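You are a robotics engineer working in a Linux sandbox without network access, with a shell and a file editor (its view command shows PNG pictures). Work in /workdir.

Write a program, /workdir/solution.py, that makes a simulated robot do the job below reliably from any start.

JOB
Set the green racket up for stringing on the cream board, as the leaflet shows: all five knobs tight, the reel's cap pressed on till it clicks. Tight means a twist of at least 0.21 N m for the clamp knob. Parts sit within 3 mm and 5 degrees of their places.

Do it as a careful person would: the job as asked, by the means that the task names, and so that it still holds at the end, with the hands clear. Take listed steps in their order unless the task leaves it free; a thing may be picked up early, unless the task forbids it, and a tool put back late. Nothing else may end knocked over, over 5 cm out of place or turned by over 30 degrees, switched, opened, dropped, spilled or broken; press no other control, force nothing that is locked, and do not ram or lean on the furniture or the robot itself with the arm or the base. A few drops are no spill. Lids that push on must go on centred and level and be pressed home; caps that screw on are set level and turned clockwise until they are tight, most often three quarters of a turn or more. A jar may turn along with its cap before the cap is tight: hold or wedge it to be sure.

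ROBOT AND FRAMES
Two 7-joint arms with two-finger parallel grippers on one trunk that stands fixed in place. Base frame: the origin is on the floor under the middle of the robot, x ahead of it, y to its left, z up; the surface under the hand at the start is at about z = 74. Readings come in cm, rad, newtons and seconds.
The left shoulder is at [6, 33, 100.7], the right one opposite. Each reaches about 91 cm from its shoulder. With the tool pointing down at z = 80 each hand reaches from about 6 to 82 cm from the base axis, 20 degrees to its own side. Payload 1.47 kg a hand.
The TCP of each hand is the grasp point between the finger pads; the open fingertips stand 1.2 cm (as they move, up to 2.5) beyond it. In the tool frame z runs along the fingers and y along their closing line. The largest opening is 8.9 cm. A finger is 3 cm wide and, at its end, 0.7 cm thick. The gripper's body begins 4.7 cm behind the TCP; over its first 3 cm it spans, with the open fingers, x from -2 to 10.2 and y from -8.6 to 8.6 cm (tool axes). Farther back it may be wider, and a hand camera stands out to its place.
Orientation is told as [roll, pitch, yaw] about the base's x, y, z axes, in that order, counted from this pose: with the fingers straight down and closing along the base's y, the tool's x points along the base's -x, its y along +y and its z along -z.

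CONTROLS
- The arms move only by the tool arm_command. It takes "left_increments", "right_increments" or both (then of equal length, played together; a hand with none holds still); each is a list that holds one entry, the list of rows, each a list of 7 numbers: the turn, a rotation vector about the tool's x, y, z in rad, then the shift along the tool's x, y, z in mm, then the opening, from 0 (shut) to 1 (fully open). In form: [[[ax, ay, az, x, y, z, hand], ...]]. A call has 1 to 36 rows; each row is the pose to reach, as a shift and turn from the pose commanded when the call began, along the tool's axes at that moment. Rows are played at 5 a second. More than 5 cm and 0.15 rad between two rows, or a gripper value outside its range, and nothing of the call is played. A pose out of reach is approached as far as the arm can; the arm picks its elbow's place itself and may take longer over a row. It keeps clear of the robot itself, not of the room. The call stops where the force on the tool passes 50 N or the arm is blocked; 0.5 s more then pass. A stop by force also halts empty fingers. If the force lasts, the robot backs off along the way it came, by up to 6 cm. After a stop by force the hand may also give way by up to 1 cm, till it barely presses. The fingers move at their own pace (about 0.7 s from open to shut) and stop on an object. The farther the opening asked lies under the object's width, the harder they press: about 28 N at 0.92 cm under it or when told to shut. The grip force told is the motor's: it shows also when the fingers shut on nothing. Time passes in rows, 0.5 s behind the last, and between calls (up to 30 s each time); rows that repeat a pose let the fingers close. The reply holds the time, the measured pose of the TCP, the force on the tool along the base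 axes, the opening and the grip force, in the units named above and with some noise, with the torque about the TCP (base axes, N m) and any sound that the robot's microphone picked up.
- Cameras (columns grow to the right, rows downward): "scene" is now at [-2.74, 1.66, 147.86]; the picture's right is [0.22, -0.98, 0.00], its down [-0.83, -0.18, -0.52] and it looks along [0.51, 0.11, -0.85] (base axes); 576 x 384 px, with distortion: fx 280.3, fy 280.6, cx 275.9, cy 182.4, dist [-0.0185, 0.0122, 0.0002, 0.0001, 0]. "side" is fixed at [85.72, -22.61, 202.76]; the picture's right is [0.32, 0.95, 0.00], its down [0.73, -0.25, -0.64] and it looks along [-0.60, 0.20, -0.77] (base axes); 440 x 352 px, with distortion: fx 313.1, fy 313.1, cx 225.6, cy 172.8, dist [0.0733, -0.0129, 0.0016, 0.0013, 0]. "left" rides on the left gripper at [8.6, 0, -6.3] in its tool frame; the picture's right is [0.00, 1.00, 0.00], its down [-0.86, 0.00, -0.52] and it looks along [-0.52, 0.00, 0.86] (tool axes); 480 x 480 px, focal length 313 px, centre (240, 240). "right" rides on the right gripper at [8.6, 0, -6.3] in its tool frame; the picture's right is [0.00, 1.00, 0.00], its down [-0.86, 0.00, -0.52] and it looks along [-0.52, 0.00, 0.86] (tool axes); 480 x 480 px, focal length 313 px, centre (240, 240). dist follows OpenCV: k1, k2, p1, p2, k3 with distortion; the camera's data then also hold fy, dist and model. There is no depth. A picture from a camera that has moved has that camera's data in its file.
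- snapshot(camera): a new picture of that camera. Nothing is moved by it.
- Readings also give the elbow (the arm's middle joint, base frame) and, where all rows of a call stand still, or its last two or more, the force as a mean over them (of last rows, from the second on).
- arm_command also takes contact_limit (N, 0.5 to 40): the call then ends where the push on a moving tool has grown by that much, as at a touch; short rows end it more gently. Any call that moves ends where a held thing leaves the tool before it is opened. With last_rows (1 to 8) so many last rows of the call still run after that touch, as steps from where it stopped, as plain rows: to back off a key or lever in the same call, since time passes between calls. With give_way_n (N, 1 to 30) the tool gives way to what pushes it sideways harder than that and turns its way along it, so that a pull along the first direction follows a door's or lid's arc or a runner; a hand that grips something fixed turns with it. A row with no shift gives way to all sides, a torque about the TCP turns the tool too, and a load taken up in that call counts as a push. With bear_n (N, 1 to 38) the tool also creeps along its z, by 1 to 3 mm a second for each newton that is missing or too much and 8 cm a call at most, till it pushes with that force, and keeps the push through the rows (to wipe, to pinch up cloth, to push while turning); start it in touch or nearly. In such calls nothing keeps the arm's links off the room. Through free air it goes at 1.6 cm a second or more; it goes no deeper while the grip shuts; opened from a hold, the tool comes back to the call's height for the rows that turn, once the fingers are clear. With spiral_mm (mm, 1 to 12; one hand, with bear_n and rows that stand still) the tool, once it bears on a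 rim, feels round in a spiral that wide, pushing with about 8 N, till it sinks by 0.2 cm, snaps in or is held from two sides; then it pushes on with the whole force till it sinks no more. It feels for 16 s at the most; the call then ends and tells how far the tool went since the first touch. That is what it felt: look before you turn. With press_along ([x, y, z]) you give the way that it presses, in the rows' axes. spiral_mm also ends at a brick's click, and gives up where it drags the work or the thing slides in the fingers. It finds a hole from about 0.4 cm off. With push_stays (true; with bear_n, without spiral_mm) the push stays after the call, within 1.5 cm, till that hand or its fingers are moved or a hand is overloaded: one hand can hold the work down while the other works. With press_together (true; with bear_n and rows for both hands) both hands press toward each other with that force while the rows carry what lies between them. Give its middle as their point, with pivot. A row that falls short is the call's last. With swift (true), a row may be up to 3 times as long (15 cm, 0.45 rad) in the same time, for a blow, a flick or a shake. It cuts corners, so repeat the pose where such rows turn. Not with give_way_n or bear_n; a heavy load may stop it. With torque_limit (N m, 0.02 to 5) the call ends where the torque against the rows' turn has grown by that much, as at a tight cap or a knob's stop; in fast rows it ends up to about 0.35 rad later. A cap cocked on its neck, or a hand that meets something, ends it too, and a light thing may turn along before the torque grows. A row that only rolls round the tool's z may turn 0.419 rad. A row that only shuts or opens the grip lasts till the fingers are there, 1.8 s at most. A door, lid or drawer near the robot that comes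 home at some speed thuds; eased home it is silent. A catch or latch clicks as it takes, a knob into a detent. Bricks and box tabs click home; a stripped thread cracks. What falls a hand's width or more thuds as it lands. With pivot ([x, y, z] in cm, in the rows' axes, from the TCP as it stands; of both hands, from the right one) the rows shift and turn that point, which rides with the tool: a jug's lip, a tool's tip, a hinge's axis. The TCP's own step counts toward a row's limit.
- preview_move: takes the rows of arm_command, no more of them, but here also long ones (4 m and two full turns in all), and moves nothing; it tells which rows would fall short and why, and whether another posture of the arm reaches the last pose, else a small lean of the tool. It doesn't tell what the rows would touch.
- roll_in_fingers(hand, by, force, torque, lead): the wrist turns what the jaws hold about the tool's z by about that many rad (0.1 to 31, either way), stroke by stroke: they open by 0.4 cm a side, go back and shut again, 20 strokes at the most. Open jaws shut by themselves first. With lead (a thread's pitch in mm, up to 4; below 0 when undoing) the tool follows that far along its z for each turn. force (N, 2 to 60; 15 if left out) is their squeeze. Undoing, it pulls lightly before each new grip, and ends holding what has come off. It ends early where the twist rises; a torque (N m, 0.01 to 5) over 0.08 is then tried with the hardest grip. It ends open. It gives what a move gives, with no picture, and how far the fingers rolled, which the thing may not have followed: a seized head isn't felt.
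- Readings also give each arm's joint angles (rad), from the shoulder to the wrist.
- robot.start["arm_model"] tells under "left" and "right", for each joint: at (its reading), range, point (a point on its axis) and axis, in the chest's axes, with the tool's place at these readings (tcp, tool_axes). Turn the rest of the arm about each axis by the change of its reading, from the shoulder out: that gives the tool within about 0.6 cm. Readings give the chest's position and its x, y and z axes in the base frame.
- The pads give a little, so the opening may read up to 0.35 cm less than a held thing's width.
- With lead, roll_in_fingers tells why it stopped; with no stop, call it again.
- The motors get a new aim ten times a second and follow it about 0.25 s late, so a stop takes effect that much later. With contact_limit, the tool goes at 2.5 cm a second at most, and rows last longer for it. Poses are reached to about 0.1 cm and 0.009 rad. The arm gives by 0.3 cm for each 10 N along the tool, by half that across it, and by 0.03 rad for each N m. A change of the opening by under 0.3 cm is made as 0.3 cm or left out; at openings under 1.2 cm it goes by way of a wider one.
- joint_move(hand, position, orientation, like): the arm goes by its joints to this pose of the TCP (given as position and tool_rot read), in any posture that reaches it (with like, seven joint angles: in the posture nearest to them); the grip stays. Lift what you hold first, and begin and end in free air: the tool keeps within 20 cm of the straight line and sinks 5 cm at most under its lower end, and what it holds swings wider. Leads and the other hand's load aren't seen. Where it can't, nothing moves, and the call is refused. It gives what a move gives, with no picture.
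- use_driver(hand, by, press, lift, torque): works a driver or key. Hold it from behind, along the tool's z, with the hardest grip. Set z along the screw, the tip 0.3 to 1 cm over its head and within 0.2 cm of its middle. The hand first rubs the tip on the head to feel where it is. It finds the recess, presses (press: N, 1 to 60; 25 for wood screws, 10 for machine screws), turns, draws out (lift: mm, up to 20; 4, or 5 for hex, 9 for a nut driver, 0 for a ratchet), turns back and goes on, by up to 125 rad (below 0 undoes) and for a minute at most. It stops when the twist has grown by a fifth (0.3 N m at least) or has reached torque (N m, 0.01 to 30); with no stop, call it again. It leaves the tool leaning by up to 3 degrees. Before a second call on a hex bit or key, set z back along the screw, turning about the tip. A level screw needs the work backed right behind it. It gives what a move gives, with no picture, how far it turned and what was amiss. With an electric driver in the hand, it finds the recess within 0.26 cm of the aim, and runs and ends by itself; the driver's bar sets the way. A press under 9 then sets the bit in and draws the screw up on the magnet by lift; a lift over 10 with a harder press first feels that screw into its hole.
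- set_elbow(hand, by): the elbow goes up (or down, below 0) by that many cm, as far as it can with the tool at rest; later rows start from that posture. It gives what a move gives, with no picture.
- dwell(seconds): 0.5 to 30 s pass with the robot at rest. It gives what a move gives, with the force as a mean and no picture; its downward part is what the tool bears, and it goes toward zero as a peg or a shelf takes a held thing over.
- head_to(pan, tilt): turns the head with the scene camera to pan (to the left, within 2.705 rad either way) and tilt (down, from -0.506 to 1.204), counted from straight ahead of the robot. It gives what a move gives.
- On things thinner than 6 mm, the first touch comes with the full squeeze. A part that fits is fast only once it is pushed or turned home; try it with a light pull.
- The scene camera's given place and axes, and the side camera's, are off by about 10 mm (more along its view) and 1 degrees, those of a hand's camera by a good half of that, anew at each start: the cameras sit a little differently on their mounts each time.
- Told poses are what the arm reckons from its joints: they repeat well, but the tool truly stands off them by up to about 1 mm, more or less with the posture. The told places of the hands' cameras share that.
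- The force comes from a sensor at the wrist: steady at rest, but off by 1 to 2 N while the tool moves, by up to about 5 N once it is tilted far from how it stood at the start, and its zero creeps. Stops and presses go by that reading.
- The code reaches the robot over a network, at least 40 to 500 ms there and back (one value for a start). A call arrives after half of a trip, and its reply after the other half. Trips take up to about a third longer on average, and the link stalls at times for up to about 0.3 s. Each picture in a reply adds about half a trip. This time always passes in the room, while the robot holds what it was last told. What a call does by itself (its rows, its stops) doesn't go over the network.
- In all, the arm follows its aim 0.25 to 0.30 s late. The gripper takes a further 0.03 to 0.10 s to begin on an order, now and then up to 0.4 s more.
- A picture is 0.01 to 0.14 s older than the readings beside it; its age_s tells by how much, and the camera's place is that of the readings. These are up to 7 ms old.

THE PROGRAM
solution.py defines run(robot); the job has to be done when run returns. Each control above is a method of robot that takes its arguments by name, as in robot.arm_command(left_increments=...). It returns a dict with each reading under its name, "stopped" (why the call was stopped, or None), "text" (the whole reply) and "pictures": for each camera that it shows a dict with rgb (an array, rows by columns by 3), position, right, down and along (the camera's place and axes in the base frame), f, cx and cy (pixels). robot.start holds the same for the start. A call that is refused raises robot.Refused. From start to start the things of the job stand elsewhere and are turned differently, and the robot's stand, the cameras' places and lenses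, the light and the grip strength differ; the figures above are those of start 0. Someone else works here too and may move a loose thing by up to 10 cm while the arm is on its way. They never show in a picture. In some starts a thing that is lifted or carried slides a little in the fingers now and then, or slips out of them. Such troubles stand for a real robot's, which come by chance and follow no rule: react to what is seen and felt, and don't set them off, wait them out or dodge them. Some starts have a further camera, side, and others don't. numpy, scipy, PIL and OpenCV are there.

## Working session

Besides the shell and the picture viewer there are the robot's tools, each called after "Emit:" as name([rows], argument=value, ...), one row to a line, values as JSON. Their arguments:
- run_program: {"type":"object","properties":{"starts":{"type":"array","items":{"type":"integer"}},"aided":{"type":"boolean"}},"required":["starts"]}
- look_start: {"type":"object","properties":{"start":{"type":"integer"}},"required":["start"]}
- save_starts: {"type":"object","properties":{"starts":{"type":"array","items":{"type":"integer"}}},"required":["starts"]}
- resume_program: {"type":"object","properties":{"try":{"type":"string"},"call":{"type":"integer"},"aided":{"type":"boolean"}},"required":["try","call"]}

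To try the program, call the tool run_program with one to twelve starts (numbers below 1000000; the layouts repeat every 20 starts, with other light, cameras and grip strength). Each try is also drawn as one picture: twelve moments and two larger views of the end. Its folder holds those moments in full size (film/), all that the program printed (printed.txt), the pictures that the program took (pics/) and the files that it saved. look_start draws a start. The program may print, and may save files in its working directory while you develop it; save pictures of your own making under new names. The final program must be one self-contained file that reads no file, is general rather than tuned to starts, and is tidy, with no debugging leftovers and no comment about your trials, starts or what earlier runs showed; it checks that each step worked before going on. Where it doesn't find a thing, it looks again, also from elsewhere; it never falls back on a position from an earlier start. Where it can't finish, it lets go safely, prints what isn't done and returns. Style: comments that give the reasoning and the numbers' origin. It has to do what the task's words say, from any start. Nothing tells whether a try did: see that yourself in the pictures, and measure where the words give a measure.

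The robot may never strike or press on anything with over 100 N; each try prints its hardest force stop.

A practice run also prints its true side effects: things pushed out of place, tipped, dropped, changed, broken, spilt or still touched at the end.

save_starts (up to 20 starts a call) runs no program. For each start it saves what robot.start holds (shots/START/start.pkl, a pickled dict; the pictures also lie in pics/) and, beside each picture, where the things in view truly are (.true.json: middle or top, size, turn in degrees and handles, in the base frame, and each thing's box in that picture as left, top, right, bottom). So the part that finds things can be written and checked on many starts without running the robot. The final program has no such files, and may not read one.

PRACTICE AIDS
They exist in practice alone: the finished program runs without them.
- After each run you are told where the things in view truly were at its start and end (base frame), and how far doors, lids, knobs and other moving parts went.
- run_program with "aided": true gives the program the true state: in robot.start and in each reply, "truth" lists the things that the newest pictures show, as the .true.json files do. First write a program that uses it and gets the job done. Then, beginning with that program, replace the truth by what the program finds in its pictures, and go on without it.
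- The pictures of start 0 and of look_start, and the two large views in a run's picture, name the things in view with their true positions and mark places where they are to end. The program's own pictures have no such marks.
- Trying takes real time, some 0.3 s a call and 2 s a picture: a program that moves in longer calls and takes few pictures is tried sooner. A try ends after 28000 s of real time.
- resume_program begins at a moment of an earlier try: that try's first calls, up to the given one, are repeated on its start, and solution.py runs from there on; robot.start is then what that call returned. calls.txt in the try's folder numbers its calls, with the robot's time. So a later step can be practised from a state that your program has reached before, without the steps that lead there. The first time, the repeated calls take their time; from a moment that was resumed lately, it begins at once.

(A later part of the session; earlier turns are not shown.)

```bash
cd /workdir; cat src/30_board.py src/40_shapes.py src/45_seeing.py
```

```text
# ------------------------------------------------------------------------------ the board
# All sizes of the board and the parts were measured in calibrated pictures from several sides.
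# The board's frame has its origin on its top, in the middle of the printed outline of the racket's
# head; y points along the printed line of the shaft.

TABLE_ABOUT = 74.0          # from the robot's description; the fit to the board refines it
BOARD_THICKNESS = 2.1
BOARD_EXTENT = (-13.5, -14.3), (13.5, 36.7)
HEAD_STUDS = [(10.4, 6.82), (10.4, -6.82), (-10.4, 6.82), (-10.4, -6.82)]
CLAMP_STUD, GUIDE_STUD, SPINDLE = (2.2, 32.25), (-2.2, 32.25), (7.2, 22.25)
STUD_TOPS = {**dict.fromkeys(HEAD_STUDS + [CLAMP_STUD], 6.5), GUIDE_STUD: 5.8, SPINDLE: 5.15}
STUD_RADIUS = 0.4


def head_outline(angles, grow=0.0):
    """The racket's head, and its outline on the board: a superellipse."""
    cos, sin = np.cos(angles), np.sin(angles)
    radius = (np.abs(cos / (10.5 + grow)) ** 2.124 + np.abs(sin / (11.955 + grow)) ** 2.124) ** (-1 / 2.124)
    return np.c_[radius * cos, radius * sin, np.zeros_like(angles)]


def printed_lines():
    """Points on the board's print, with their tangents."""
    angles = np.linspace(0, 2 * np.pi, 180, endpoint=False)
    shaft = grid([0.0], span(13, 35, 0.45), [0.0])
    return (np.vstack([head_outline(angles), shaft]),
            np.vstack([unit(head_outline(angles + 1e-3) - head_outline(angles)), 0 * shaft + (0, 1, 0)]))


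PRINT, PRINT_TANGENTS = printed_lines()

CELL = 0.2                                          # of all maps of the table
MAP_X, MAP_Y = span(-10, 120, CELL), span(-90, 110, CELL)


def level(height):
    """The map's cells as points at this height."""
    return grid(MAP_X, MAP_Y, [height]).reshape(len(MAP_X), len(MAP_Y), 3)


def cells(points):
    """The map's rows and columns under these points."""
    return tuple(np.clip(np.round((points[..., k] - ticks[0]) / CELL).astype(int), 0, len(ticks) - 1)
                 for k, ticks in enumerate((MAP_X, MAP_Y)))


def overlay(lines, outline, height, most_yaw):
    """The level pose at which an outline best covers the lines drawn in a map."""
    # Only lone lines count, so that the leaflet's print, the strings and the cloths do not match.
    lines = lines.astype(np.float32)
    lines = cv2.GaussianBlur(lines, (0, 0), 1) - cv2.GaussianBlur(lines, (0, 0), 8)
    best = -1, None
    for yaw in span(-most_yaw, most_yaw, 0.03):
        marks = np.round(apply(turn(z=yaw), outline)[:, :2] / CELL).astype(int)
        low = marks.min(0)
        stencil = np.zeros(np.ptp(marks, axis=0) + 1, np.float32)
        stencil[tuple((marks - low).T)] = 1
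        match = cv2.filter2D(lines, -1, stencil, anchor=(int(-low[1]), int(-low[0])),
                             borderType=cv2.BORDER_CONSTANT)
        row, column = np.unravel_index(match.argmax(), match.shape)
        if match[row, column] > best[0]:
            best = match[row, column], shift(MAP_X[row], MAP_Y[column], height) @ turn(z=yaw)
    return best[1]


def spot_board(view, height):
    """The pose at which the print best matches the thin dark lines of one picture."""
    points = level(height)
    lines = sample(grown(view.print_lines > 0.035, 1).astype(np.float32), view.project(points))
    return overlay(grown((lines > 0.5) & (unit(view.eye - points)[..., 2] > 0.5), 1), PRINT, height, 0.6)


def match_print(view, board, radius):
    """Looks across each printed line, `radius` pixels each way, for its darkest place.
    Gives which points were found, their normals and pixels, and the share of the print they are."""
    pixels, normals = view.across(apply(board, PRINT), PRINT_TANGENTS @ board[:3, :3].T)
    offsets = span(-radius, radius, 0.25)
    probes = pixels[:, None] + normals[:, None] * offsets[:, None]
    along = normals[:, None, ::-1] * (1, -1)
    depth = np.mean([sample(view.print_lines, probes + k * along) for k in range(-2, 3)], axis=0)
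    peak = offsets[depth.argmax(1)]
    found = (depth.max(1) > 0.025) & (np.abs(peak) < radius) & (sample(view.free, pixels) > 0.9)
    weights = np.maximum(depth - 0.5 * depth.max(1)[:, None], 0) * (np.abs(offsets - peak[:, None]) < 1.6)
    middle = weights @ offsets / (weights.sum(1) + 1e-9)
    return found, normals[found], (pixels + normals * middle[:, None])[found]


def fit_board(views, board, mount, free_mount):
    """Fits the board's pose, and if asked the camera's mount, to the print in these pictures.
    Gives both, and the share of the print that lies where the fit says, averaged over them."""
    def unpack(values):
        return (board @ shift(*values[:3]) @ turn(z=values[3]),
                mount @ shift(*values[4:7]) @ turn(*values[7:10]))

    def misfit(values):
        pose, seat = unpack(values)
        points, errors = apply(pose, PRINT), []
        for view, offset, (found, normals, pixels) in zip(views, values[10:].reshape(-1, 3), matches):
            view.camera = shift(*offset) @ view.tool @ seat
            errors.append(((view.project(points[found]) - pixels) * normals).sum(1))
        return np.concatenate(errors + [values * stiffness])

    # The mount is told to about 0.6 and 0.01; each reading of the arm is good to about 0.03.
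    stiffness = np.r_[0.1, 0.1, 0.1 if free_mount else 30, 1,
                      np.repeat([0.2, 5], 3) * (1 if free_mount else 1e4), [10] * 3 * len(views)]
    values = np.zeros(len(stiffness))
    for radius in (24, 16, 8, 4, 2, 2):
        pose, seat = unpack(values)
        for view, offset in zip(views, values[10:].reshape(-1, 3)):
            view.camera = shift(*offset) @ view.tool @ seat
        matches = [match_print(view, pose, radius) for view in views]
        values = least_squares(misfit, values, loss="cauchy" if radius > 4 else "soft_l1",
                               f_scale=radius / 6, x_scale="jac", max_nfev=15).x
    pose, seat = unpack(values)
    for view in views:
        view.camera = view.tool @ seat
    return pose, seat, np.mean([found.mean() for found, _, _ in matches])


# ------------------------------------------------------------------------------ the parts

def circle(radius, height, spacing, x=0.0):
    """Points on a level circle, with their tangents."""
    angles = np.linspace(0, 2 * np.pi, max(int(2 * np.pi * radius / spacing), 8), endpoint=False)
    cos, sin, zero = np.cos(angles), np.sin(angles), 0 * angles
    return np.c_[x + radius * cos, radius * sin, zero + height, -sin, cos, zero]


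def segment(start, end, spacing):
    """Points on a straight edge, with their tangents."""
    start, way = np.array(start, float), np.subtract(end, start)
    count = int(np.linalg.norm(way) / spacing) + 1
    return np.c_[start + way * ((np.arange(count) + 0.5) / count)[:, None], np.tile(unit(way), (count, 1))]


class Shape:
    """A kind of part, made of drums (radius, bottom, top) and blocks (low corner, high corner).
    Its frame has its origin in the middle of its underside as it is mounted, and z along its bore.
    A hole is (x, height, radius); `colour` holds the ranges of hue, saturation and brightness."""

    def __init__(self, name, count, colour, drums=(), blocks=(), holes=(), two_sided=False):
        self.name, self.count, self.colour = name, count, colour
        self.drums, self.blocks, self.two_sided = drums, blocks, two_sided
        boxes = np.array([((-r, -r, a), (r, r, b)) for r, a, b in drums] + list(blocks), float)
        self.lows, self.highs = boxes[:, 0], boxes[:, 1]
        self.height, self.width = self.highs[:, 2].max(), 2 * self.highs[:, 1].max()
        self.middle = np.array([0, 0, self.height / 2])
        self.spacing = 0.1 * np.linalg.norm(self.highs.max(0) - self.lows.min(0)) ** 0.75
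        lines = [circle(r, z, self.spacing) for r, *ends in drums for z in ends]
        for low, high in blocks:
            lines += [segment(a, b, self.spacing) for a, b in itertools.combinations(grid(*zip(low, high)), 2)
                      if (a != b).sum() == 1]
        self.lines = np.vstack(lines + [circle(r, z, 0.6 * self.spacing, x) for x, z, r in holes])
        self.is_hole = np.arange(len(self.lines)) >= sum(map(len, lines))
        skin = [box_surface(low, high, 0.2) for low, high in blocks]
        for radius, bottom, top in drums:
            skin += [circle(radius, z, 0.2)[:, :3] for z in span(bottom, top, 0.2)]
            skin += [circle(r, z, 0.2)[:, :3] for r in span(0, radius, 0.2) for z in (bottom, top)]
        self.skin = np.vstack(skin)
        self.reach = np.linalg.norm(self.skin - self.middle, axis=1).max()

    def crossings(self, points, ways):
        """How far along each ray it enters and leaves each solid. The solids are shrunk a
        little, so that a ray which only grazes an edge misses them."""
        points, ways = points[:, None], ways[:, None] + 1e-9
        first, second = (self.lows + 0.03 - points) / ways, (self.highs - 0.03 - points) / ways
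        enter, leave = np.minimum(first, second).max(2), np.maximum(first, second).min(2)
        if self.drums:
            flat = (ways[..., :2] ** 2).sum(2)
            nearest = -(points[..., :2] * ways[..., :2]).sum(2) / flat
            half = nearest ** 2 - ((points[..., :2] ** 2).sum(2) - (self.highs[:, 0] - 0.03) ** 2) / flat
            half = np.sign(half) * np.sqrt(np.abs(half))
            enter, leave = np.maximum(enter, nearest - half), np.minimum(leave, nearest + half)
        return enter, leave

    def edges(self, pose, eye):
        """The points and tangents of the edges seen from `eye`, and a weight for each: the outline
        and the holes always show, an edge between two faces only if the light falls well."""
        eye, lines = apply(inverse(pose), eye), [self.lines]
        for radius, bottom, top in self.drums:
            spread = np.arccos(min(radius / max(np.hypot(*eye[:2]), 1e-6), 1))
            for angle in heading(eye) + np.array([spread, -spread]):
                x, y = radius * np.cos(angle), radius * np.sin(angle)
                lines.append(segment((x, y, bottom), (x, y, top), self.spacing))
        lines = np.vstack(lines)
        ways = unit(eye - lines[:, :3])
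        enter, leave = self.crossings(lines[:, :3], ways)
        hidden = (leave > np.maximum(enter, 0)).any(1)
        weights = np.where((enter < np.minimum(leave, 0)).any(1), 0.4, 1.0)
        weights[:len(self.is_hole)][self.is_hole] = 1.0
        # An edge that is seen nearly end on covers few pixels.
        weights *= np.linalg.norm(np.cross(ways, lines[:, 3:]), axis=1)
        seen = ~hidden & (weights > 0.12)
        return apply(pose, lines[seen, :3]), lines[seen, 3:] @ pose[:3, :3].T, weights[seen]


class RacketShape:
    """The racket, in a frame like the board's: the origin in the middle of the head, y along the
    shaft. Its frame is 0.7 wide and 0.94 high and its shaft 0.72 thick; from y = 35 to 39 a cone
    leads on to the handle, which is 2.5 thick."""
    name, two_sided, width = "racket", True, 0.72
    middle, balance, length = np.zeros(3), 21.0, 54.8       # it balances and ends at these y

    def __init__(self):
        shaft = PRINT[:, 1] > 12.5
        sleeve = shaft & (PRINT[:, 1] < 15.5)           # thicker, where the shaft joins the head
        self.points, self.tangents = PRINT[~sleeve], PRINT_TANGENTS[~sleeve]
        self.radii = np.where(shaft[~sleeve, None], (0.36, 0.36), (0.35, 0.47))
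        angles = np.linspace(0, 2 * np.pi, 400)
        head = [head_outline(angles, grow) + (0, 0, 0.47 if grow > -0.5 else 0.15)      # the frame, the strings
                for grow in span(-10.3, 0.35, 0.2)]
        self.skin = np.vstack(head + [circle(np.interp(y, (34.6, 35, 39), (0.36, 0.5, 1.25)), y, 0.1)[:, (0, 2, 1)]
                                      for y in span(12, self.length, 0.2)])
        self.handle = self.skin[self.skin[:, 1] > 35][::7]

    def edges(self, pose, eye):
        """Both sides of the tubes, as seen from `eye`."""
        outward = np.cross(self.tangents, UP)
        across = unit(np.cross(self.tangents, apply(inverse(pose), eye) - self.points))
        reach = np.c_[(across * outward).sum(1), across[:, 2]] * self.radii
        reach = unit(reach) * self.radii
        side = reach[:, :1] * outward + reach[:, 1:] * UP
        points = apply(pose, np.vstack([self.points + side, self.points - side]))
        return points, np.tile(self.tangents @ pose[:3, :3].T, (2, 1)), np.ones(len(points))


class Group:
    """Several parts that are fitted as one."""
    middle = np.zeros(3)

    def __init__(self, parts):
        self.parts = parts

    def edges(self, pose, eye):
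        return tuple(map(np.concatenate, zip(*(part.shape.edges(pose @ part.pose, eye) for part in self.parts))))


def painted(hsv, colour):
    (hue, hue_range), (least, most), (darkest, brightest) = colour
    return ((np.abs((hsv[..., 0] - hue + 180) % 360 - 180) <= hue_range) & (hsv[..., 1] >= least)
            & (hsv[..., 1] <= most) & (hsv[..., 2] >= darkest) & (hsv[..., 2] <= brightest))


BLACK = (0, 180), (0, 0.5), (0, 0.44)
GREEN = (130, 40), (0.25, 1), (0.12, 9)
WOOD = (33, 7.5), (0.2, 0.65), (0.3, 9)       # the floor's tiles have a hue of 17 to 23
PALE = (0, 180), (0, 0.2), (0.42, 9)

POST = Shape("post", 4, PALE, drums=[(1.65, 0, 3.53), (0.85, 3.53, 4.6)],
             holes=[(0, 0, 0.42), (0, 4.6, 0.42)])
PAD = Shape("pad", 4, BLACK, drums=[(1.6, 0, 1.0)], holes=[(0, 0, 0.43), (0, 1.0, 0.43)], two_sided=True)
KNOB = Shape("knob", 5, ((-2, 12), (0.25, 1), (0.25, 9)), drums=[(0.8, 0, 0.7), (1.5, 0.7, 1.85)],
             holes=[(0, 0, 0.39), (0, 1.85, 0.39)])
SADDLE = Shape("saddle", 1, ((213, 35), (0.08, 0.35), (0.3, 1.2)),
               blocks=[((-3.6, -1.7, 0), (3.6, 1.7, 3.64)), ((-3.6, -1.7, 3.64), (-0.74, 1.7, 4.4)),
                       ((0.74, -1.7, 3.64), (3.6, 1.7, 4.4))],
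               holes=[(x, z, 0.46) for x in (-2.2, 2.2) for z in (0, 4.4)])
BAR = Shape("bar", 1, ((220, 20), (0.36, 1), (0.2, 9)), blocks=[((-3.6, -1.3, 0), (3.6, 1.3, 1.2))],
            holes=[(x, z, 0.46) for x in (-2.2, 2.2) for z in (0, 1.2)], two_sided=True)
REEL = Shape("reel", 1, ((50, 9), (0.35, 1), (0.4, 9)), drums=[(2.9, 0, 0.3), (2.4, 0.3, 2.7), (2.9, 2.7, 3.0)],
             holes=[(0, 0, 0.5), (0, 3.0, 0.5)], two_sided=True)
RING = Shape("ring", 1, GREEN, drums=[(1.355, 0, 0.87)], holes=[(0, 0, 0.43), (0, 0.87, 0.43)], two_sided=True)
CAP = Shape("cap", 1, BLACK, drums=[(0.9, 0, 1.55), (0.6, 1.55, 1.8)], holes=[(0, 0, 0.42)])
RACKET = RacketShape()
SHAPES = POST, SADDLE, BAR, PAD, KNOB, REEL, RING, CAP


@functools.lru_cache(maxsize=None)
def stud_shape(length):
    """So much of a stud from its chamfered tip down."""
    return Shape("stud", 0, PALE, drums=[(STUD_RADIUS, 0, length - 0.1), (STUD_RADIUS - 0.1, length - 0.1, length)])


# --------------------------------------------------------------- fitting shapes to pictures

class Part:
    """A shape at a pose. `support` is the share of its edges that the pictures confirm."""

    def __init__(self, shape, pose, support=1.0):
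        self.shape, self.pose, self.support = shape, pose, support
        self.merit = 1.0        # how sure it is that this is the part
        self.is_inspected = False

    @property
    def centre(self):
        return apply(self.pose, self.shape.middle)

    @property
    def skin(self):
        return apply(self.pose, self.shape.skin)


def find_edges(view, points, tangents, radius):
    """Looks up to `radius` pixels across each expected edge for the nearest clear one. Gives the
    pixels, the normals, how far off the edge was found and how clear it is (0 to 1)."""
    pixels, normals = view.across(points, tangents)
    step = max(0.5, radius / 12)
    offsets = step * np.arange(-int(radius / step) - 2, int(radius / step) + 3)
    probes = pixels[:, None] + normals[:, None] * offsets[:, None]
    along = normals[:, None, ::-1] * (1, -1)
    before, after = sample(view.smooth, probes - along), sample(view.smooth, probes + along)
    colours = (before + after + sample(view.smooth, probes)) / 3
    change = np.sqrt(((colours[:, 2:] - colours[:, :-2]) ** 2).mean(2)) / (2 * step)
    rows, middle = np.arange(len(points)), change[:, 1:-1]
    strength = middle / (colours[:, 2:-2].mean(2) + 12)
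    lengthwise = np.sqrt(((after - before)[:, 2:-2] ** 2).mean(2)) / 2
    clear = strength ** 2 / (strength ** 2 + FAINT_EDGE ** 2) * middle ** 2 / (middle ** 2 + 2 * lengthwise ** 2 + 1e-6)
    clear *= (middle >= change[:, :-2]) & (middle > change[:, 2:])
    best = (clear * strength ** 0.25 * np.exp(-(offsets[2:-2] / radius) ** 2)).argmax(1)
    low, peak, high = (change[rows, best + k] for k in range(3))
    between = np.clip((high - low) / np.maximum(4 * peak - 2 * low - 2 * high, 1e-6), -0.5, 0.5)
    return pixels, normals, offsets[best + 2] + step * between, clear[rows, best]


# How firmly a fit is held to its first guess along and about x, y and z, in pixels for a cm or a rad.
FREE, ON_LEVEL = (0.3, 0.3, 0.3, 1, 1, 1), (0.3, 0.3, 0.3, 1e4, 1e4, 1)
SLIDING = 0.3, 0.3, 1e3, 1e4, 1e4, 1
FROM_AFAR = 1.0, 0.8, 0.6, 0.5, 0.35, 0.25, 0.18, 0.12      # radii for a first guess that may be far off


def refine(shape, pose, views, radii=(0.5, 0.35, 0.25, 0.18, 0.12, 0.12), firmness=FREE, frame=None):
    """Moves the shape till its edges lie on those in the pictures, searching `radii` cm around
    them in turn. The firmness is meant in `frame`, or else at the shape's middle in base axes."""
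    frame = shift(*apply(pose, shape.middle)) if frame is None else frame
    axes = np.kron(np.eye(2), frame[:3, :3]) * firmness
    moved, firmness = np.zeros(6), axes @ axes.T
    for radius in radii:
        centre = frame[:3, 3] + moved[:3]
        matrix, vector, confirmed, expected = firmness.copy(), -firmness @ moved, 0.0, 1e-6
        for view in views:
            points, tangents, weights = shape.edges(pose, view.eye)
            seen = view.sees(points)
            if seen.sum() < min(0.25 * len(seen), 25):
                continue
            points, tangents, weights = points[seen], tangents[seen], weights[seen]
            scale = view.scale(points.mean(0))
            pixels, normals, offsets, clear = find_edges(view, points, tangents, max(radius * scale, 1.5))
            # How many pixels an edge moves along its normal when its point moves by a cm.
            depth = (points - view.eye) @ view.camera[:3, 2]
            pull = np.c_[view.focal * normals, -((pixels - view.centre) * normals).sum(1)] / depth[:, None]
            pull = pull @ view.camera[:3, :3].T
            slope = np.c_[pull, np.cross(points - centre, pull)]
            # Edges count less the farther off they are found: they may belong to something else.
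            trust = weights * clear / (1 + (offsets / max(0.6 * radius * scale, 0.7)) ** 2) ** 2
            matrix += slope.T @ (slope * trust[:, None])
            vector += slope.T @ (offsets * trust)
            confirmed += weights @ (clear * np.exp(-(offsets / (0.7 + 0.05 * scale)) ** 2 / 2))
            expected += weights.sum()
        step = np.linalg.solve(matrix, vector)
        moved += step
        pose = shift(*(centre + step[:3])) @ turn(*step[3:]) @ shift(*-centre) @ pose
    return Part(shape, pose, confirmed / expected)


def support_at(shape, pose, views):
    return refine(shape, pose, views, (0.12,), (1e4,) * 6).support


def edge_scores(shape, pose, offsets, views, spacing):
    """How well the shape's edges match the pictures at each of these small shifts of the pose."""
    centre = apply(pose, shape.middle)
    total, count = np.zeros(len(offsets)), np.zeros(len(offsets))
    for view in views:
        middles = view.project(centre + offsets)
        seen = sample(view.free, middles)
        if not seen.any():
            continue
        points, tangents, weights = shape.edges(pose, view.eye)
        pixels, normals = view.across(points, tangents)
        doubled = np.c_[normals[:, 0] ** 2 - normals[:, 1] ** 2, 2 * normals.prod(1)] * weights[:, None]
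        probes = (middles - view.project(centre)).astype(np.float32)[:, None] + pixels.astype(np.float32)
        found = sample(view.edge_field(0.6 * spacing * view.scale(centre)), probes)
        total += seen * (found.reshape(len(offsets), -1) @ doubled.ravel().astype(np.float32)) / weights.sum()
        count += seen
    return total / (count + 0.5)


def attitudes(shape, upright_only):
    """Orientations in which the shape may lie, close enough together for `refine` to take over."""
    if shape.blocks:
        faces = [turn(), turn(x=np.pi)][:2 - shape.two_sided]
        faces += [] if upright_only else [turn(x=np.pi / 2), turn(y=np.pi / 2)]
        return [turn(z=yaw) @ face for face in faces for yaw in np.arange(0, 2 * np.pi, np.pi / 16)
                if yaw < np.pi or abs(face[2, 2]) < 0.5]
    tilts = [0, np.pi] if upright_only else span(0, np.pi, np.pi / 8)
    return [turn(z=yaw) @ turn(y=lean) for lean in tilts if lean < 1.6 or not shape.two_sided
            for yaw in np.linspace(0, 2 * np.pi, int(16 * np.sin(lean)) + 1, endpoint=False)]


def stands_out(part, views):
    """How much more of the part's colour there is within its outline than just outside it."""
    shares = []
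    for view in views:
        points = part.shape.edges(part.pose, view.eye)[0]
        if view.sees(points).mean() > 0.5:
            pixels, middle = view.project(points), view.project(part.centre)
            hull = cv2.convexHull(pixels.astype(np.float32))[:, 0]
            around = hull + unit(hull - middle) * 0.35 * view.scale(part.centre)
            inner, outer = (np.average(painted(sample(view.hsv, where), part.shape.colour),
                                       weights=sample(view.free, where) + 1e-3)
                            for where in (middle + 0.75 * (hull - middle), around))
            shares.append(inner - outer * (part.shape is not POST))     # the table is as pale as a post
    return np.mean(shares) if shares else 0.0


def polish(part, views):
    """Fits again while that helps, also upside down, and sets level what is nearly so."""
    shape = part.shape
    for _ in range(4):
        flipped = part.pose @ shift(z=shape.height) @ turn(x=np.pi)
        fits = [refine(shape, pose, views) for pose in (part.pose, flipped)[:2 - shape.two_sided]]
        # The saddle's slot shows only faintly: where the pictures leave it open, upright is likelier.
        before, part = part.support, max(fits + [part], key=lambda fit: fit.support + 0.02 * fit.pose[2, 2])
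        if part.support < before + 0.01:
            break
    if shape.two_sided and part.pose[2, 2] < 0:
        part.pose = part.pose @ shift(z=shape.height) @ turn(x=np.pi)
    if tilt(part.pose) * shape.reach < 0.2:         # less than the fit can tell
        level = shift(*part.centre) @ turn(z=heading(part.pose[:3, 0])) @ shift(*-shape.middle)
        part = refine(shape, level, views, (0.18, 0.12, 0.12), ON_LEVEL)
    if shape.drums:     # any turn about its axis is the same: take the one that makes x point up
        part.pose = part.pose @ turn(z=heading(part.pose[2, :2]) if tilt(part.pose) > 0.01 else 0)
    return part


def search(shape, seed, views, floor):
    """The best fit of the shape with its middle near `seed`. Most parts stand upright, so other
    attitudes are tried only if that does not fit well."""
    spacing = 0.3 if shape.reach < 3.2 else 0.4
    offsets = spacing * grid(range(-3, 4), range(-3, 4), range(-3, 4))
    best = Part(shape, shift(*seed), 0.0)
    for upright_only in (True, False):
        guesses = []
        for attitude in attitudes(shape, upright_only):
            pose = shift(*seed) @ attitude @ shift(*-shape.middle)
            lift = max(floor + 2 * spacing - (shape.skin @ pose[2, :3] + pose[2, 3]).min(), 0)
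            scores = edge_scores(shape, raised(pose, lift), offsets, views, spacing)
            guesses.append((scores.max(), shift(*offsets[scores.argmax()]) @ raised(pose, lift)))
        for _, pose in sorted(guesses, key=lambda guess: -guess[0])[:2 if upright_only else 5]:
            best = max(best, refine(shape, pose, views, (0.7, 0.5, 0.5, 0.35, 0.25, 0.18, 0.12)),
                       key=lambda part: part.support)
        if best.support > 0.4:
            best = polish(best, views)
        if best.support > 0.72:
            break
    return best


def peaks(values, radius, least):
    """The cells of a map that are higher than `least` and than all cells within `radius`."""
    top = cv2.dilate(values, cv2.getStructuringElement(cv2.MORPH_ELLIPSE, (2 * radius + 1,) * 2))
    cells = np.argwhere((values >= top) & (values > least))
    return cells[np.argsort(-values[tuple(cells.T)])]


def colour_seeds(shape, views, middle, radius, floor):
    """Places at which the pictures agree on a spot of the shape's colour and about its size."""
    step = 0.4
    xs, ys, zs = span(-radius, radius, step), span(-radius, radius, step), floor + span(0.4, 9.4, 0.6)
    points = grid(middle[0] + xs, middle[1] + ys, zs).reshape(len(xs), len(ys), len(zs), 3)
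    total, count = 0.0, 0.0
    for view in views:
        mask = painted(view.hsv, shape.colour).astype(np.float32) * view.free
        size = 0.5 * shape.reach * view.scale(middle)
        spots = cv2.GaussianBlur(mask, (0, 0), size) - cv2.GaussianBlur(mask, (0, 0), 3 * size)
        values = sample(np.dstack([spots * view.free, view.free]), view.project(points))
        total, count = total + values[..., 0], count + values[..., 1]
    votes = (total / (count + 0.5) * (count > 1.5)).astype(np.float32)
    return [points[i, j, votes[i, j].argmax()] for i, j in peaks(votes.max(2), 4, 0.12)]


def edge_seeds(shape, views, middle, radius, floor, upright_only):
    """Places at which the shape's edges match. The posts are nearly as pale as the table, so
    their colour does not give them away."""
    step, cells = 0.4, 20
    tiles = int(np.ceil(2 * radius / (cells * step)))
    ticks = step * (np.arange(cells) - (cells - 1) / 2)
    offsets = grid(ticks, ticks, [0, 0.4, 0.8, BOARD_THICKNESS])    # on the table, a tray or the board
    scores = np.zeros((tiles * cells, tiles * cells), np.float32)
    places = np.zeros(scores.shape + (3,))
    poses = [turn()] if upright_only else [turn(z=yaw) @ turn(y=np.pi / 2) for yaw in np.arange(12) * np.pi / 6]
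    for (i, j), attitude in itertools.product(np.ndindex(tiles, tiles), poses):
        centre = np.r_[middle[:2] + cells * step * (np.array([i, j]) - (tiles - 1) / 2),
                       floor - ((shape.skin - shape.middle) @ attitude[2, :3]).min()]
        found = edge_scores(shape, shift(*centre) @ attitude @ shift(*-shape.middle), offsets, views, step)
        found, tile = found.reshape(cells, cells, -1), np.s_[i * cells:(i + 1) * cells, j * cells:(j + 1) * cells]
        better = found.max(2) > scores[tile]
        scores[tile][better] = found.max(2)[better]
        places[tile][better] = (centre + offsets).reshape(cells, cells, -1, 3)[better, found.argmax(2)[better]]
    return [places[i, j] for i, j in peaks(scores, 5, 0.15)]


def is_believable(part, views, leniency=0):
    """On cloths, shadows and the racket's cone the support reaches 0.68 at most, and only with a
    contrast under 0.6. The saddle's grey differs least from that of a shadow. Less is asked where
    a part was seen before, or where it has been looked for in vain."""
    part.merit = part.support * stands_out(part, views) + 0.12 * (part.shape is SADDLE)
    return part.support > 0.55 - 0.04 * min(leniency, 2) and part.merit > 0.42 - 0.1 * min(leniency, 3)


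def find_racket(views, height):
    """The racket's best fit at about this height."""
    points, green, seen = level(height), 0.0, 0.0
    for view in views:
        values = sample(np.dstack([painted(view.hsv, GREEN) * view.free, view.free]), view.project(points))
        values *= unit(view.eye - points)[..., 2:] > 0.4
        green, seen = green + values[..., 0], seen + values[..., 1]
    pose = overlay(green / (seen + 0.5), PRINT, height, 0.9)
    return refine(RACKET, pose, views, FROM_AFAR)
```

```bash
cd /workdir; cat src/50_bench.py src/60_plan.py
```

```text
# ----------------------------------------------------------------------- the map of the table

TRAY_HEIGHT = 0.8
CELLS_TO_CM = round(1 / CELL)
DISC = np.vstack([circle(radius, 0, 0.2)[:, :3] for radius in (0.3, 0.65, 1.0)])


def shrunk(mask, pixels):
    return ~grown(~mask, pixels)


class Bench:
    """What is known to stand on the table, for finding room for the hands."""

    def __init__(self, board, shoulders):
        self.board, self.shoulders = board, shoulders
        self.loose = []         # parts that lie about
        self.mounted = []       # parts on their studs, with poses in the board's frame
        self.due = []           # the part that is being mounted, at its seat in the base frame
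        self.missed = collections.Counter()     # how often each shape has been looked for in vain
        self.racket = None
        self.rest = None        # where the racket lay on its wooden rest
        self.votes = np.zeros((len(MAP_X), len(MAP_Y), 4), np.float32)
        self.trays = self.cloths = self.bare = self.votes[..., 0] > 0

    @property
    def floor(self):
        return self.board[2, 3] - BOARD_THICKNESS

    def standing(self, without=None):
        """All known parts but the racket and one other, with poses in the base frame."""
        return ([part for part in self.loose if part is not without]
                + [Part(part.shape, self.board @ part.pose) for part in self.mounted if part is not without])

    def landmarks(self, studs):
        """What lies uppermost on these studs, with as much of them as shows, in the board's frame."""
        parts = []
        for stud in studs:
            stack = [part for part in self.mounted if np.hypot(*(part.pose[:2, 3] - stud)) < 3][-1:]
            top = stack[0].pose[2, 3] + stack[0].shape.height if stack else 0.0
            parts += [part for part in stack if part not in parts]
            if STUD_TOPS[stud] - top > 0.5:
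                parts.append(Part(stud_shape(round(STUD_TOPS[stud] - top, 2)), shift(*stud, top)))
        return Group(parts)

    def map_ground(self, views):
        """Tells wooden trays, cloths and bare table apart by what most pictures show at each place."""
        points, votes = level(self.floor + TRAY_HEIGHT), 0.0
        for view in views:
            masks = [painted(view.hsv, WOOD), painted(view.hsv, PALE),
                     painted(view.hsv, KNOB.colour) | painted(view.hsv, GREEN), view.free]
            steep = np.linalg.norm(points - view.eye, axis=2, keepdims=True) < 2 * (view.eye[2] - self.floor)
            votes = votes + steep * sample(np.dstack(masks).astype(np.float32) * view.free[..., None],
                                           view.project(points))
        fresh = votes[..., 3] > np.minimum(self.votes[..., 3], 2.5)
        self.votes[fresh] = votes[fresh]
        wood, pale, cloth, seen = np.moveaxis(self.votes, 2, 0)
        # Parts hide bits of the trays: gaps as wide as the reel are closed.
        wood = grown(shrunk((wood > pale) & (wood > 0.3 * seen), 2), 2)
        self.trays = shrunk(grown(wood, 3 * CELLS_TO_CM), 3 * CELLS_TO_CM)
        self.cloths = grown(shrunk((cloth > 0.7 * seen) & (seen > 0.9), 2 * CELLS_TO_CM), 3 * CELLS_TO_CM)
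        self.bare = (seen > 1.5) & (pale > 0.65 * seen) & ~self.trays

    @staticmethod
    def area(pose, low, high):
        """The map's cells under a rectangle given in this frame."""
        rows, columns = cells(apply(pose, grid(*zip(low, high), [0.0])[[0, 1, 3, 2]]))
        mask = np.zeros((len(MAP_X), len(MAP_Y)), np.uint8)
        return cv2.fillConvexPoly(mask, np.c_[columns, rows].astype(np.int32), 1) > 0

    def ground(self):
        """The height of what parts may lie on: the table, the trays and the board."""
        heights = np.where(self.trays, self.floor + TRAY_HEIGHT, self.floor).astype(np.float32)
        heights[self.area(self.board, *BOARD_EXTENT)] = self.board[2, 3]
        return heights

    def heights(self, without=None):
        """The height of everything but the one part."""
        heights = self.ground()
        if self.rest is not None:
            heights[self.area(self.rest, (-2.6, -14), (2.6, 51))] = self.floor + 1.0
            for low, high in ((-14, -9), (44, 51)):     # its blocks under the head and the handle
                heights[self.area(self.rest, (-2.8, low), (2.8, high))] = self.floor + 2.8
        heights[self.cloths] = self.floor + 9.0
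        studs = [apply(self.board, circle(r, top, 0.1)[:, :3] + (*stud, 0))
                 for stud, top in STUD_TOPS.items() for r in (0.0, 0.2, STUD_RADIUS)]
        parts = [part.skin for part in self.standing(without) + [self.racket] if part not in (None, without)]
        points = np.vstack(studs + parts)
        np.maximum.at(heights, cells(points), points[:, 2])
        # The leaflet stands 10 or more behind the racket's rest, and leans away from it.
        behind = 27.0 if self.rest is None else apply(inverse(self.board), self.rest[:3, 3])[0] + 9.0
        heights[self.area(self.board, (behind, -16), (behind + 25, 44))] = self.floor + 32.0
        for shoulder in self.shoulders:                 # the columns that carry the arms
            heights[np.hypot(MAP_X[:, None] - shoulder[0], MAP_Y - shoulder[1]) < 9.0] = shoulder[2] + 10.0
        return heights

    def free_spots(self, part):
        """Points of level ground with room for this part and the fingers, each with that room."""
        ground = self.ground()
        # The board lies along the table's front edge: nothing is put down nearer than that.
        known = self.bare & self.area(self.board, (-11, -55), (20, 68)) | self.area(self.board, *BOARD_EXTENT)
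        steps = cv2.morphologyEx(ground, cv2.MORPH_GRADIENT, np.ones((3, 3))) > 0.1
        clear = known & ~steps & (self.heights(part) < ground + 0.1)
        room = CELL * cv2.distanceTransform(clear.astype(np.uint8), cv2.DIST_L2, 5)
        return [(np.array([MAP_X[i], MAP_Y[j], ground[i, j]]), room[i, j])
                for i, j in 15 * np.argwhere(room[::15, ::15] > part.shape.reach + 1.2)]

    def spare(self, shape):
        """How many parts of this shape are not mounted yet."""
        return shape.count - sum(part.shape is shape for part in self.mounted)

    def lying(self, shape):
        return [part for part in self.loose if part.shape is shape]

    def forget(self, part):
        self.loose = [other for other in self.loose if other is not part]
        if part is self.racket:
            self.racket = None

    def take_stock(self, views, middle, radius):
        """Brings the list of loose parts up to date with these pictures. A part that has slipped
        from the fingers may have dropped on to its stud, so it is looked for there too."""
        for part in self.loose + self.due:
            if np.hypot(*(part.centre - middle)[:2]) < radius and sum(view.sees(part.centre) for view in views) > 1:
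                self.forget(part)
                fit = polish(refine(part.shape, part.pose, views), views)
                is_unmoved = part not in self.due and np.linalg.norm(fit.centre - part.centre) < 0.3
                if is_believable(fit, views, self.missed[part.shape] + is_unmoved) and not self.is_taken(fit.centre):
                    self.loose.append(fit)
        for shape in SHAPES:
            for upright_only in (True, False) if shape is POST else (False,):
                wanted = self.spare(shape) - sum(part.merit > 0.55 for part in self.lying(shape))
                if wanted <= 0:
                    break
                seeds = (edge_seeds(shape, views, middle, radius, self.floor, upright_only) if shape is POST
                         else colour_seeds(shape, views, middle, radius, self.floor))
                for seed in [seed for seed in seeds if not self.is_taken(seed)][:wanted + 4]:
                    part = search(shape, seed, views, self.floor)
                    if (is_believable(part, views, self.missed[shape]) and not self.is_taken(part.centre)
                            and self.is_borne(part)):
                        self.loose.append(part)
                for part in sorted(self.lying(shape), key=lambda part: -part.merit)[self.spare(shape):]:
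                    self.loose.remove(part)
        for part in self.loose:
            if sum(view.sees(part.centre) for view in views) > 1:
                self.lay_flat(part, views)

    def lay_flat(self, part, views):
        """A part with nothing near it to lean on lies flat on the ground, which tells its height
        and its tilt more exactly than pictures from afar do."""
        shape = part.shape
        around = self.heights(part)[cells(apply(placed(turn(), part.centre), 1.3 * shape.reach * DISC))]
        flat = shift(*part.centre[:2], around.max()) @ turn(z=heading(part.pose[:3, 0]))
        if np.ptp(around) < 0.1 and tilt(part.pose) < 0.4 and abs(flat[2, 3] + shape.middle[2] - part.centre[2]) < 0.4:
            fit = refine(shape, flat, views, firmness=SLIDING)
            if fit.support > support_at(shape, part.pose, views) - 0.12:
                part.pose = placed(turn(z=heading(fit.pose[:3, 0])), (*fit.pose[:2, 3], flat[2, 3]))

    def is_taken(self, point):
        """Whether a known part fills this point."""
        return any(np.linalg.norm(part.skin - point, axis=1).min() < 0.3 or np.linalg.norm(part.centre - point) < 1.0
                   for part in self.standing())

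    def is_borne(self, part):
        """Whether the part rests on something, rather than hanging in the air or sunk in the table."""
        skin = part.skin
        return skin[:, 2].min() > self.floor - 0.4 and (skin[:, 2] - self.heights()[cells(skin)]).min() < 1.0


# --------------------------------------------------------------------------- choosing a grip

# For each shape: the heights on its axis of the points that may be gripped, the best first; how far
# the fingertips go past such a point at most; and how far the tool may lean against the axis while
# the part is mounted. At the first height the stud misses the palm.
GRIPS = {POST: ((2.6, 1.4), 0.7, 0.8), SADDLE: ((3.0,), 1.0, 0.8), BAR: ((0.9,), 0.7, 0.55),
         PAD: ((0.75,), 0.55, 0.27), KNOB: ((1.4,), 0.9, 0.27), REEL: ((2.85,), 2.0, 0.55),
         RING: ((0.62,), 0.45, 0.4), CAP: ((1.0, 1.3), 0.7, 0.4)}
YAWS = np.arange(24) * -np.pi / 12          # clockwise, as the knobs are turned
SHORTEST_STROKE = 6                         # of these yaws: 1.3 rad
# From roomy to tight: the margin round the hand, the opening beyond the part's width, the cost.
FITS = (0.8, 1.8, 0.0), (0.4, 1.3, 0.5), (0.2, 0.9, 1.3), (0.0, 0.7, 3.0)
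TRAVEL_HEIGHT = 11.5    # of the hand and its load over the table: a loose knob on its stud reaches 10.3
MOST_TILT = 1.15        # of the tool; beyond that the wrist comes down to the table

Plan = collections.namedtuple("Plan", "cost arm part grip width opening goal sweep")


@functools.lru_cache(maxsize=None)
def grips(shape):
    """The tool's poses in the part's frame, each with the width gripped, its lean and its cost."""
    found = []
    if shape is RACKET:
        # The fingers have to stay between the throat and the saddle. The camera tells best how the
        # racket sits in them from the side of its head, and a hand rolled about the shaft turns
        # any sag of the head into a miss of the posts.
        for y, roll, pitch, yaw in itertools.product(span(17, 28, 1.4), span(-0.54, 0.54, 0.18),
                                                     span(-0.5, 0.5, 0.17), (-np.pi / 2, np.pi / 2)):
            pose = shift(y=y) @ turn(y=roll) @ turn(z=yaw) @ turn(y=pitch) @ POINTING_DOWN
            found.append((pose @ shift(z=0.78 - tip_reach(shape.width)), shape.width, 0.0,
                          0.12 * abs(y - shape.balance) + 0.8 * (pose[1, 0] > 0) + abs(roll)))
    else:
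        heights, deepest, _ = GRIPS[shape]
        sides = [(yaw, shape.width, 0.0) for yaw in (YAWS[::12] if shape.blocks else YAWS)]
        if shape.blocks:
            sides += [(yaw, 2 * shape.highs[:, 0].max(), 0.8) for yaw in YAWS[6::12]]
        leans = np.r_[0.13, -0.13, 0.39, -0.39, -YAWS - np.pi]
        for height, (yaw, width, cost), lean, offset, share in itertools.product(
                heights, sides, leans, (0, 0.5, -0.5, 0.9, -0.9), span(0, 1, 0.25)):
            # A part that lies across the fingers is safe only once they reach past its axis.
            depth = deepest + share * (0.08 + 0.3 * abs(np.sin(lean)) - deepest)
            pose = turn(z=yaw) @ shift(z=height) @ turn(y=lean) @ POINTING_DOWN
            found.append((pose @ shift(offset, 0, depth - tip_reach(width)), width, abs(lean),
                          cost + 0.9 * share + 0.5 * abs(offset) + 0.5 * abs(height - heights[0])))
    return tuple(map(np.array, zip(*found)))


class Room:
    """Tells where a hand can go while the bench stands as it does, but for one part."""

    def __init__(self, bench, without=None):
        self.floor, self.heights, self.known = bench.floor, bench.heights(without), {}
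        discs = {margin: cv2.getStructuringElement(cv2.MORPH_ELLIPSE, (2 * round(margin / CELL) + 1,) * 2)
                 for margin, _, _ in FITS}
        self.widened = {margin: cv2.dilate(self.heights, disc) for margin, disc in discs.items()}

    def clearance(self, points, margin):
        return points[..., 2] - self.widened[margin][cells(points)]

    def is_clear(self, pose, opening, margin):
        """The fingertips may come within 0.12 of what is under them, the rest of the hand within 0.6."""
        points = hand_points(round(opening, 1))
        needed = np.clip(0.12 + 0.08 * (tip_reach(opening) - 1 - points[:, 2]), 0.12, 0.6)
        return all((self.clearance(apply(pose, points[::every]), margin) > needed[::every]).all()
                   for every in (13, 1))

    def reaches(self, arm, pose):
        """Whether the arm reaches the pose, and the place above it from which it travels."""
        key = arm.side, np.round(pose[:3, :3], 2).tobytes(), np.round(2 * pose[:3, 3]).tobytes()
            rise = max(self.floor + TRAVEL_HEIGHT + 4 - pose[2, 3], 0) + 2
            self.known[key] = all(arm.posture(raised(pose, z), 0.9) is not None for z in (rise, 0))

    def fits(self, arm, pose, openings, margin):
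        key = arm.side, (np.round(pose, 2) + 0.0).tobytes(), openings, margin
            self.known[key] = (np.linalg.norm(apply(pose, (0, 0, -24.7)) - arm.shoulder) < 72
                               and all(self.is_clear(pose, opening, margin) for opening in openings)
                               and self.reaches(arm, pose))

    def in_sight(self, point, eye):
        return (self.clearance(point + np.outer(span(0.15, 0.6, 0.02), eye - point), 0.2) > 0).all()


def longest_run(flags):
    """The start and the length of the longest stretch of true flags, which are joined in a ring."""
    def length(start):
        return next((k for k in range(len(flags)) if not flags[(start + k) % len(flags)]), len(flags))

    start = max(range(len(flags)), key=length)
    return start, length(start)


def stroke(length):
    """The angle through so many of the yaws, short of a full turn."""
    return (min(length, 22) - 1) * np.pi / 12


def plan_move(arm, part, room, targets, mounting, luck, leads_on=lambda goal: True):
    """The best grip with which the arm can both take the part and set it down at one of the
    targets, or None. A target is a list of poses that are equally good. `luck` adds to the cost of
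    the grips, so that one that has failed is not chosen for ever. `leads_on` may turn down a goal."""
    shape = part.shape
    poses, widths, leans, costs = grips(shape)
    tilts = np.arccos(np.clip([-(pose @ poses)[:, 2, 2] for pose in (part.pose, targets[0][0])], -1, 1)).max(0)
    usable = (tilts < MOST_TILT) & (np.linalg.norm((part.pose @ poses @ (0, 0, -24.7, 1))[:, :3] - arm.shoulder, axis=1) < 72)
    if mounting:    # spares the search where the seat is out of reach however the tool is turned
        usable &= np.hypot(*(targets[0][0][:3, 3] - arm.shoulder)[:2]) < 72 + 23 * np.sin(tilts) + 35 * (shape is RACKET)
    if mounting and shape is not RACKET:
        usable &= leans < GRIPS[shape][2]
    costs = costs + 2 * tilts + 2 * leans * mounting + luck(len(costs))
    screwing = mounting and shape is KNOB
    for cost, i, margin, play in sorted((costs[i] + extra, i, margin, play)
                                        for i in np.flatnonzero(usable) for margin, play, extra in FITS):
        openings = min(widths[i] + play, FULL_OPENING), widths[i]
        pick = part.pose @ poses[i]
        if not room.fits(arm, pick, openings, margin):
            continue
        if margin == FITS[0][0] and shape is not RACKET and not room.in_sight(
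                part.centre, apply(raised(pick, 3), arm.mount[:3, 3])):
            continue
        for goals in targets:
            start, length = longest_run([room.fits(arm, goal @ poses[i], openings, margin) for goal in goals])
            # A knob is turned as it is put on: it begins at the start of a stroke.
            if length < (SHORTEST_STROKE if screwing else 1):
                continue
            for k in [0] if screwing else sorted(range(length), key=lambda k: abs(k - length // 2)):
                goal = goals[(start + k) % len(goals)]
                if leads_on(goal):
                    return Plan(cost, arm, part, poses[i], widths[i], openings[0], goal, stroke(length))
    return None


def plan_strokes(arm, knob, room, luck):
    """The best grip for turning a knob that is on its stud, at the start of the longest stroke."""
    poses, widths, leans, costs = grips(KNOB)
    # The knob is round: one yaw of each grip will do, and the poses it is turned through give the others.
    usable = np.flatnonzero((leans < GRIPS[KNOB][2]) & (poses[:, 1, 1] > 0.999))
    costs, goals, plans = costs + 4 * leans + luck(len(costs)), turned_about(knob.pose, KNOB), []
    for i, (margin, play, extra) in itertools.product(usable[np.argsort(costs[usable])], FITS):
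        if plans and costs[i] > plans[0].cost + 1.0:
            break
        openings = widths[i] + play, widths[i]
        start, length = longest_run([room.fits(arm, goal @ poses[i], openings, margin) for goal in goals])
        if length >= SHORTEST_STROKE:
            plans.append(Plan(costs[i] + extra, arm, Part(KNOB, goals[start]), poses[i], widths[i], openings[0],
                              goals[start], stroke(length)))
    return min(plans, key=lambda plan: plan.cost - 0.5 * plan.sweep, default=None)


def turned_about(pose, shape):
    """The poses that look the same as this one: any yaw of a round part, both ways round of a block."""
    return [pose] if shape is RACKET else [pose @ turn(z=yaw) for yaw in (YAWS[::12] if shape.blocks else YAWS)]


def at_rest(pose, shape):
    """The pose that a part takes when it is let go on level ground. All rock back from a lean of 0.6."""
    if tilt(pose) > 0.5:
        return pose
    return shift(*pose[:2, 3], apply(pose, shape.skin)[:, 2].min()) @ turn(z=heading(pose[:3, 0]))


def plan_relay(arms, part, room, bench, seat, luck):
    """A move to a free spot, for a part that cannot go straight to its seat because it lies
    askew, is hemmed in, or is in reach of the wrong arm only. The move is made in `room`, and is
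    one after which the part can go on, with things standing as on `bench`: to its seat if it then
    stands upright, else to a spot where it does."""
    shape, spots, later, known = part.shape, bench.free_spots(part), Room(bench, part), {}
    taker = min(arms, key=lambda arm: np.linalg.norm(seat[:3, 3] - arm.shoulder))

    def targets(arm, attitude):
        def awkwardness(spot):
            """Both arms work best 35 to 58 from their shoulders."""
            point, free = spot
            reaches = [np.hypot(*(point - each.shoulder)[:2]) for each in (arm, taker)]
            return sum(max(abs(reach - 46.5) - 11.5, 0) for reach in reaches) - 2 * min(free, 7)

        body = attitude @ shift(*-shape.middle)
        body = raised(body, -apply(body, shape.skin)[:, 2].min())
        chosen = []
        for point, _ in sorted(spots, key=awkwardness):
            if len(chosen) < 5 and all(np.linalg.norm(point - other) > 7 for other in chosen):
                chosen.append(point)
        return [[shift(*point) @ turn(z=yaw) @ body for yaw in YAWS] for point in chosen]

    def leads_on(goal):
        there = Part(shape, at_rest(goal, shape))
        key = np.round(there.pose[:3, 2:] if shape.drums else there.pose, 2).tobytes()
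        if key not in known:
            if tilt(there.pose) < 0.01:
                known[key] = any(plan_move(arm, there, later, [turned_about(seat, shape)], True, luck) for arm in arms)
            else:
                known[key] = any(plan_move(arm, there, later, targets(arm, attitude), False, luck)
                                 for attitude, _ in standing[::-1] for arm in arms)
        return known[key]

    # Attitudes, each with its cost. The fingers are too wide to turn a small part through a right angle
    # between two touches of the table: it is let go while it still leans, and rocks upright.
    leans = (0, 0.26, 0.45) if shape.drums and tilt(part.pose) > 0.3 else (0,)
    standing = [(turn(y=-lean), 4 * lean) for lean in leans]
    # What cannot be stood up at once, such as a part that lies upside down, is first laid on its side.
    sides = [turn(y=-np.pi / 2)] + [turn(y=np.pi / 2), turn(x=np.pi / 2), turn(x=-np.pi / 2)] * bool(shape.blocks)
    best = None
    for (attitude, extra), arm in itertools.product(
            standing + [(side, 4.0) for side in sides],
            sorted(arms, key=lambda arm: np.linalg.norm(part.centre - arm.shoulder))):
        if spots and (best is None or best.cost > extra + 2.5):
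            plan = plan_move(arm, part, room, targets(arm, attitude), False, luck, leads_on)
            if plan and (best is None or plan.cost + extra < best.cost - 0.5):
                best = plan._replace(cost=plan.cost + extra)
    return best
```

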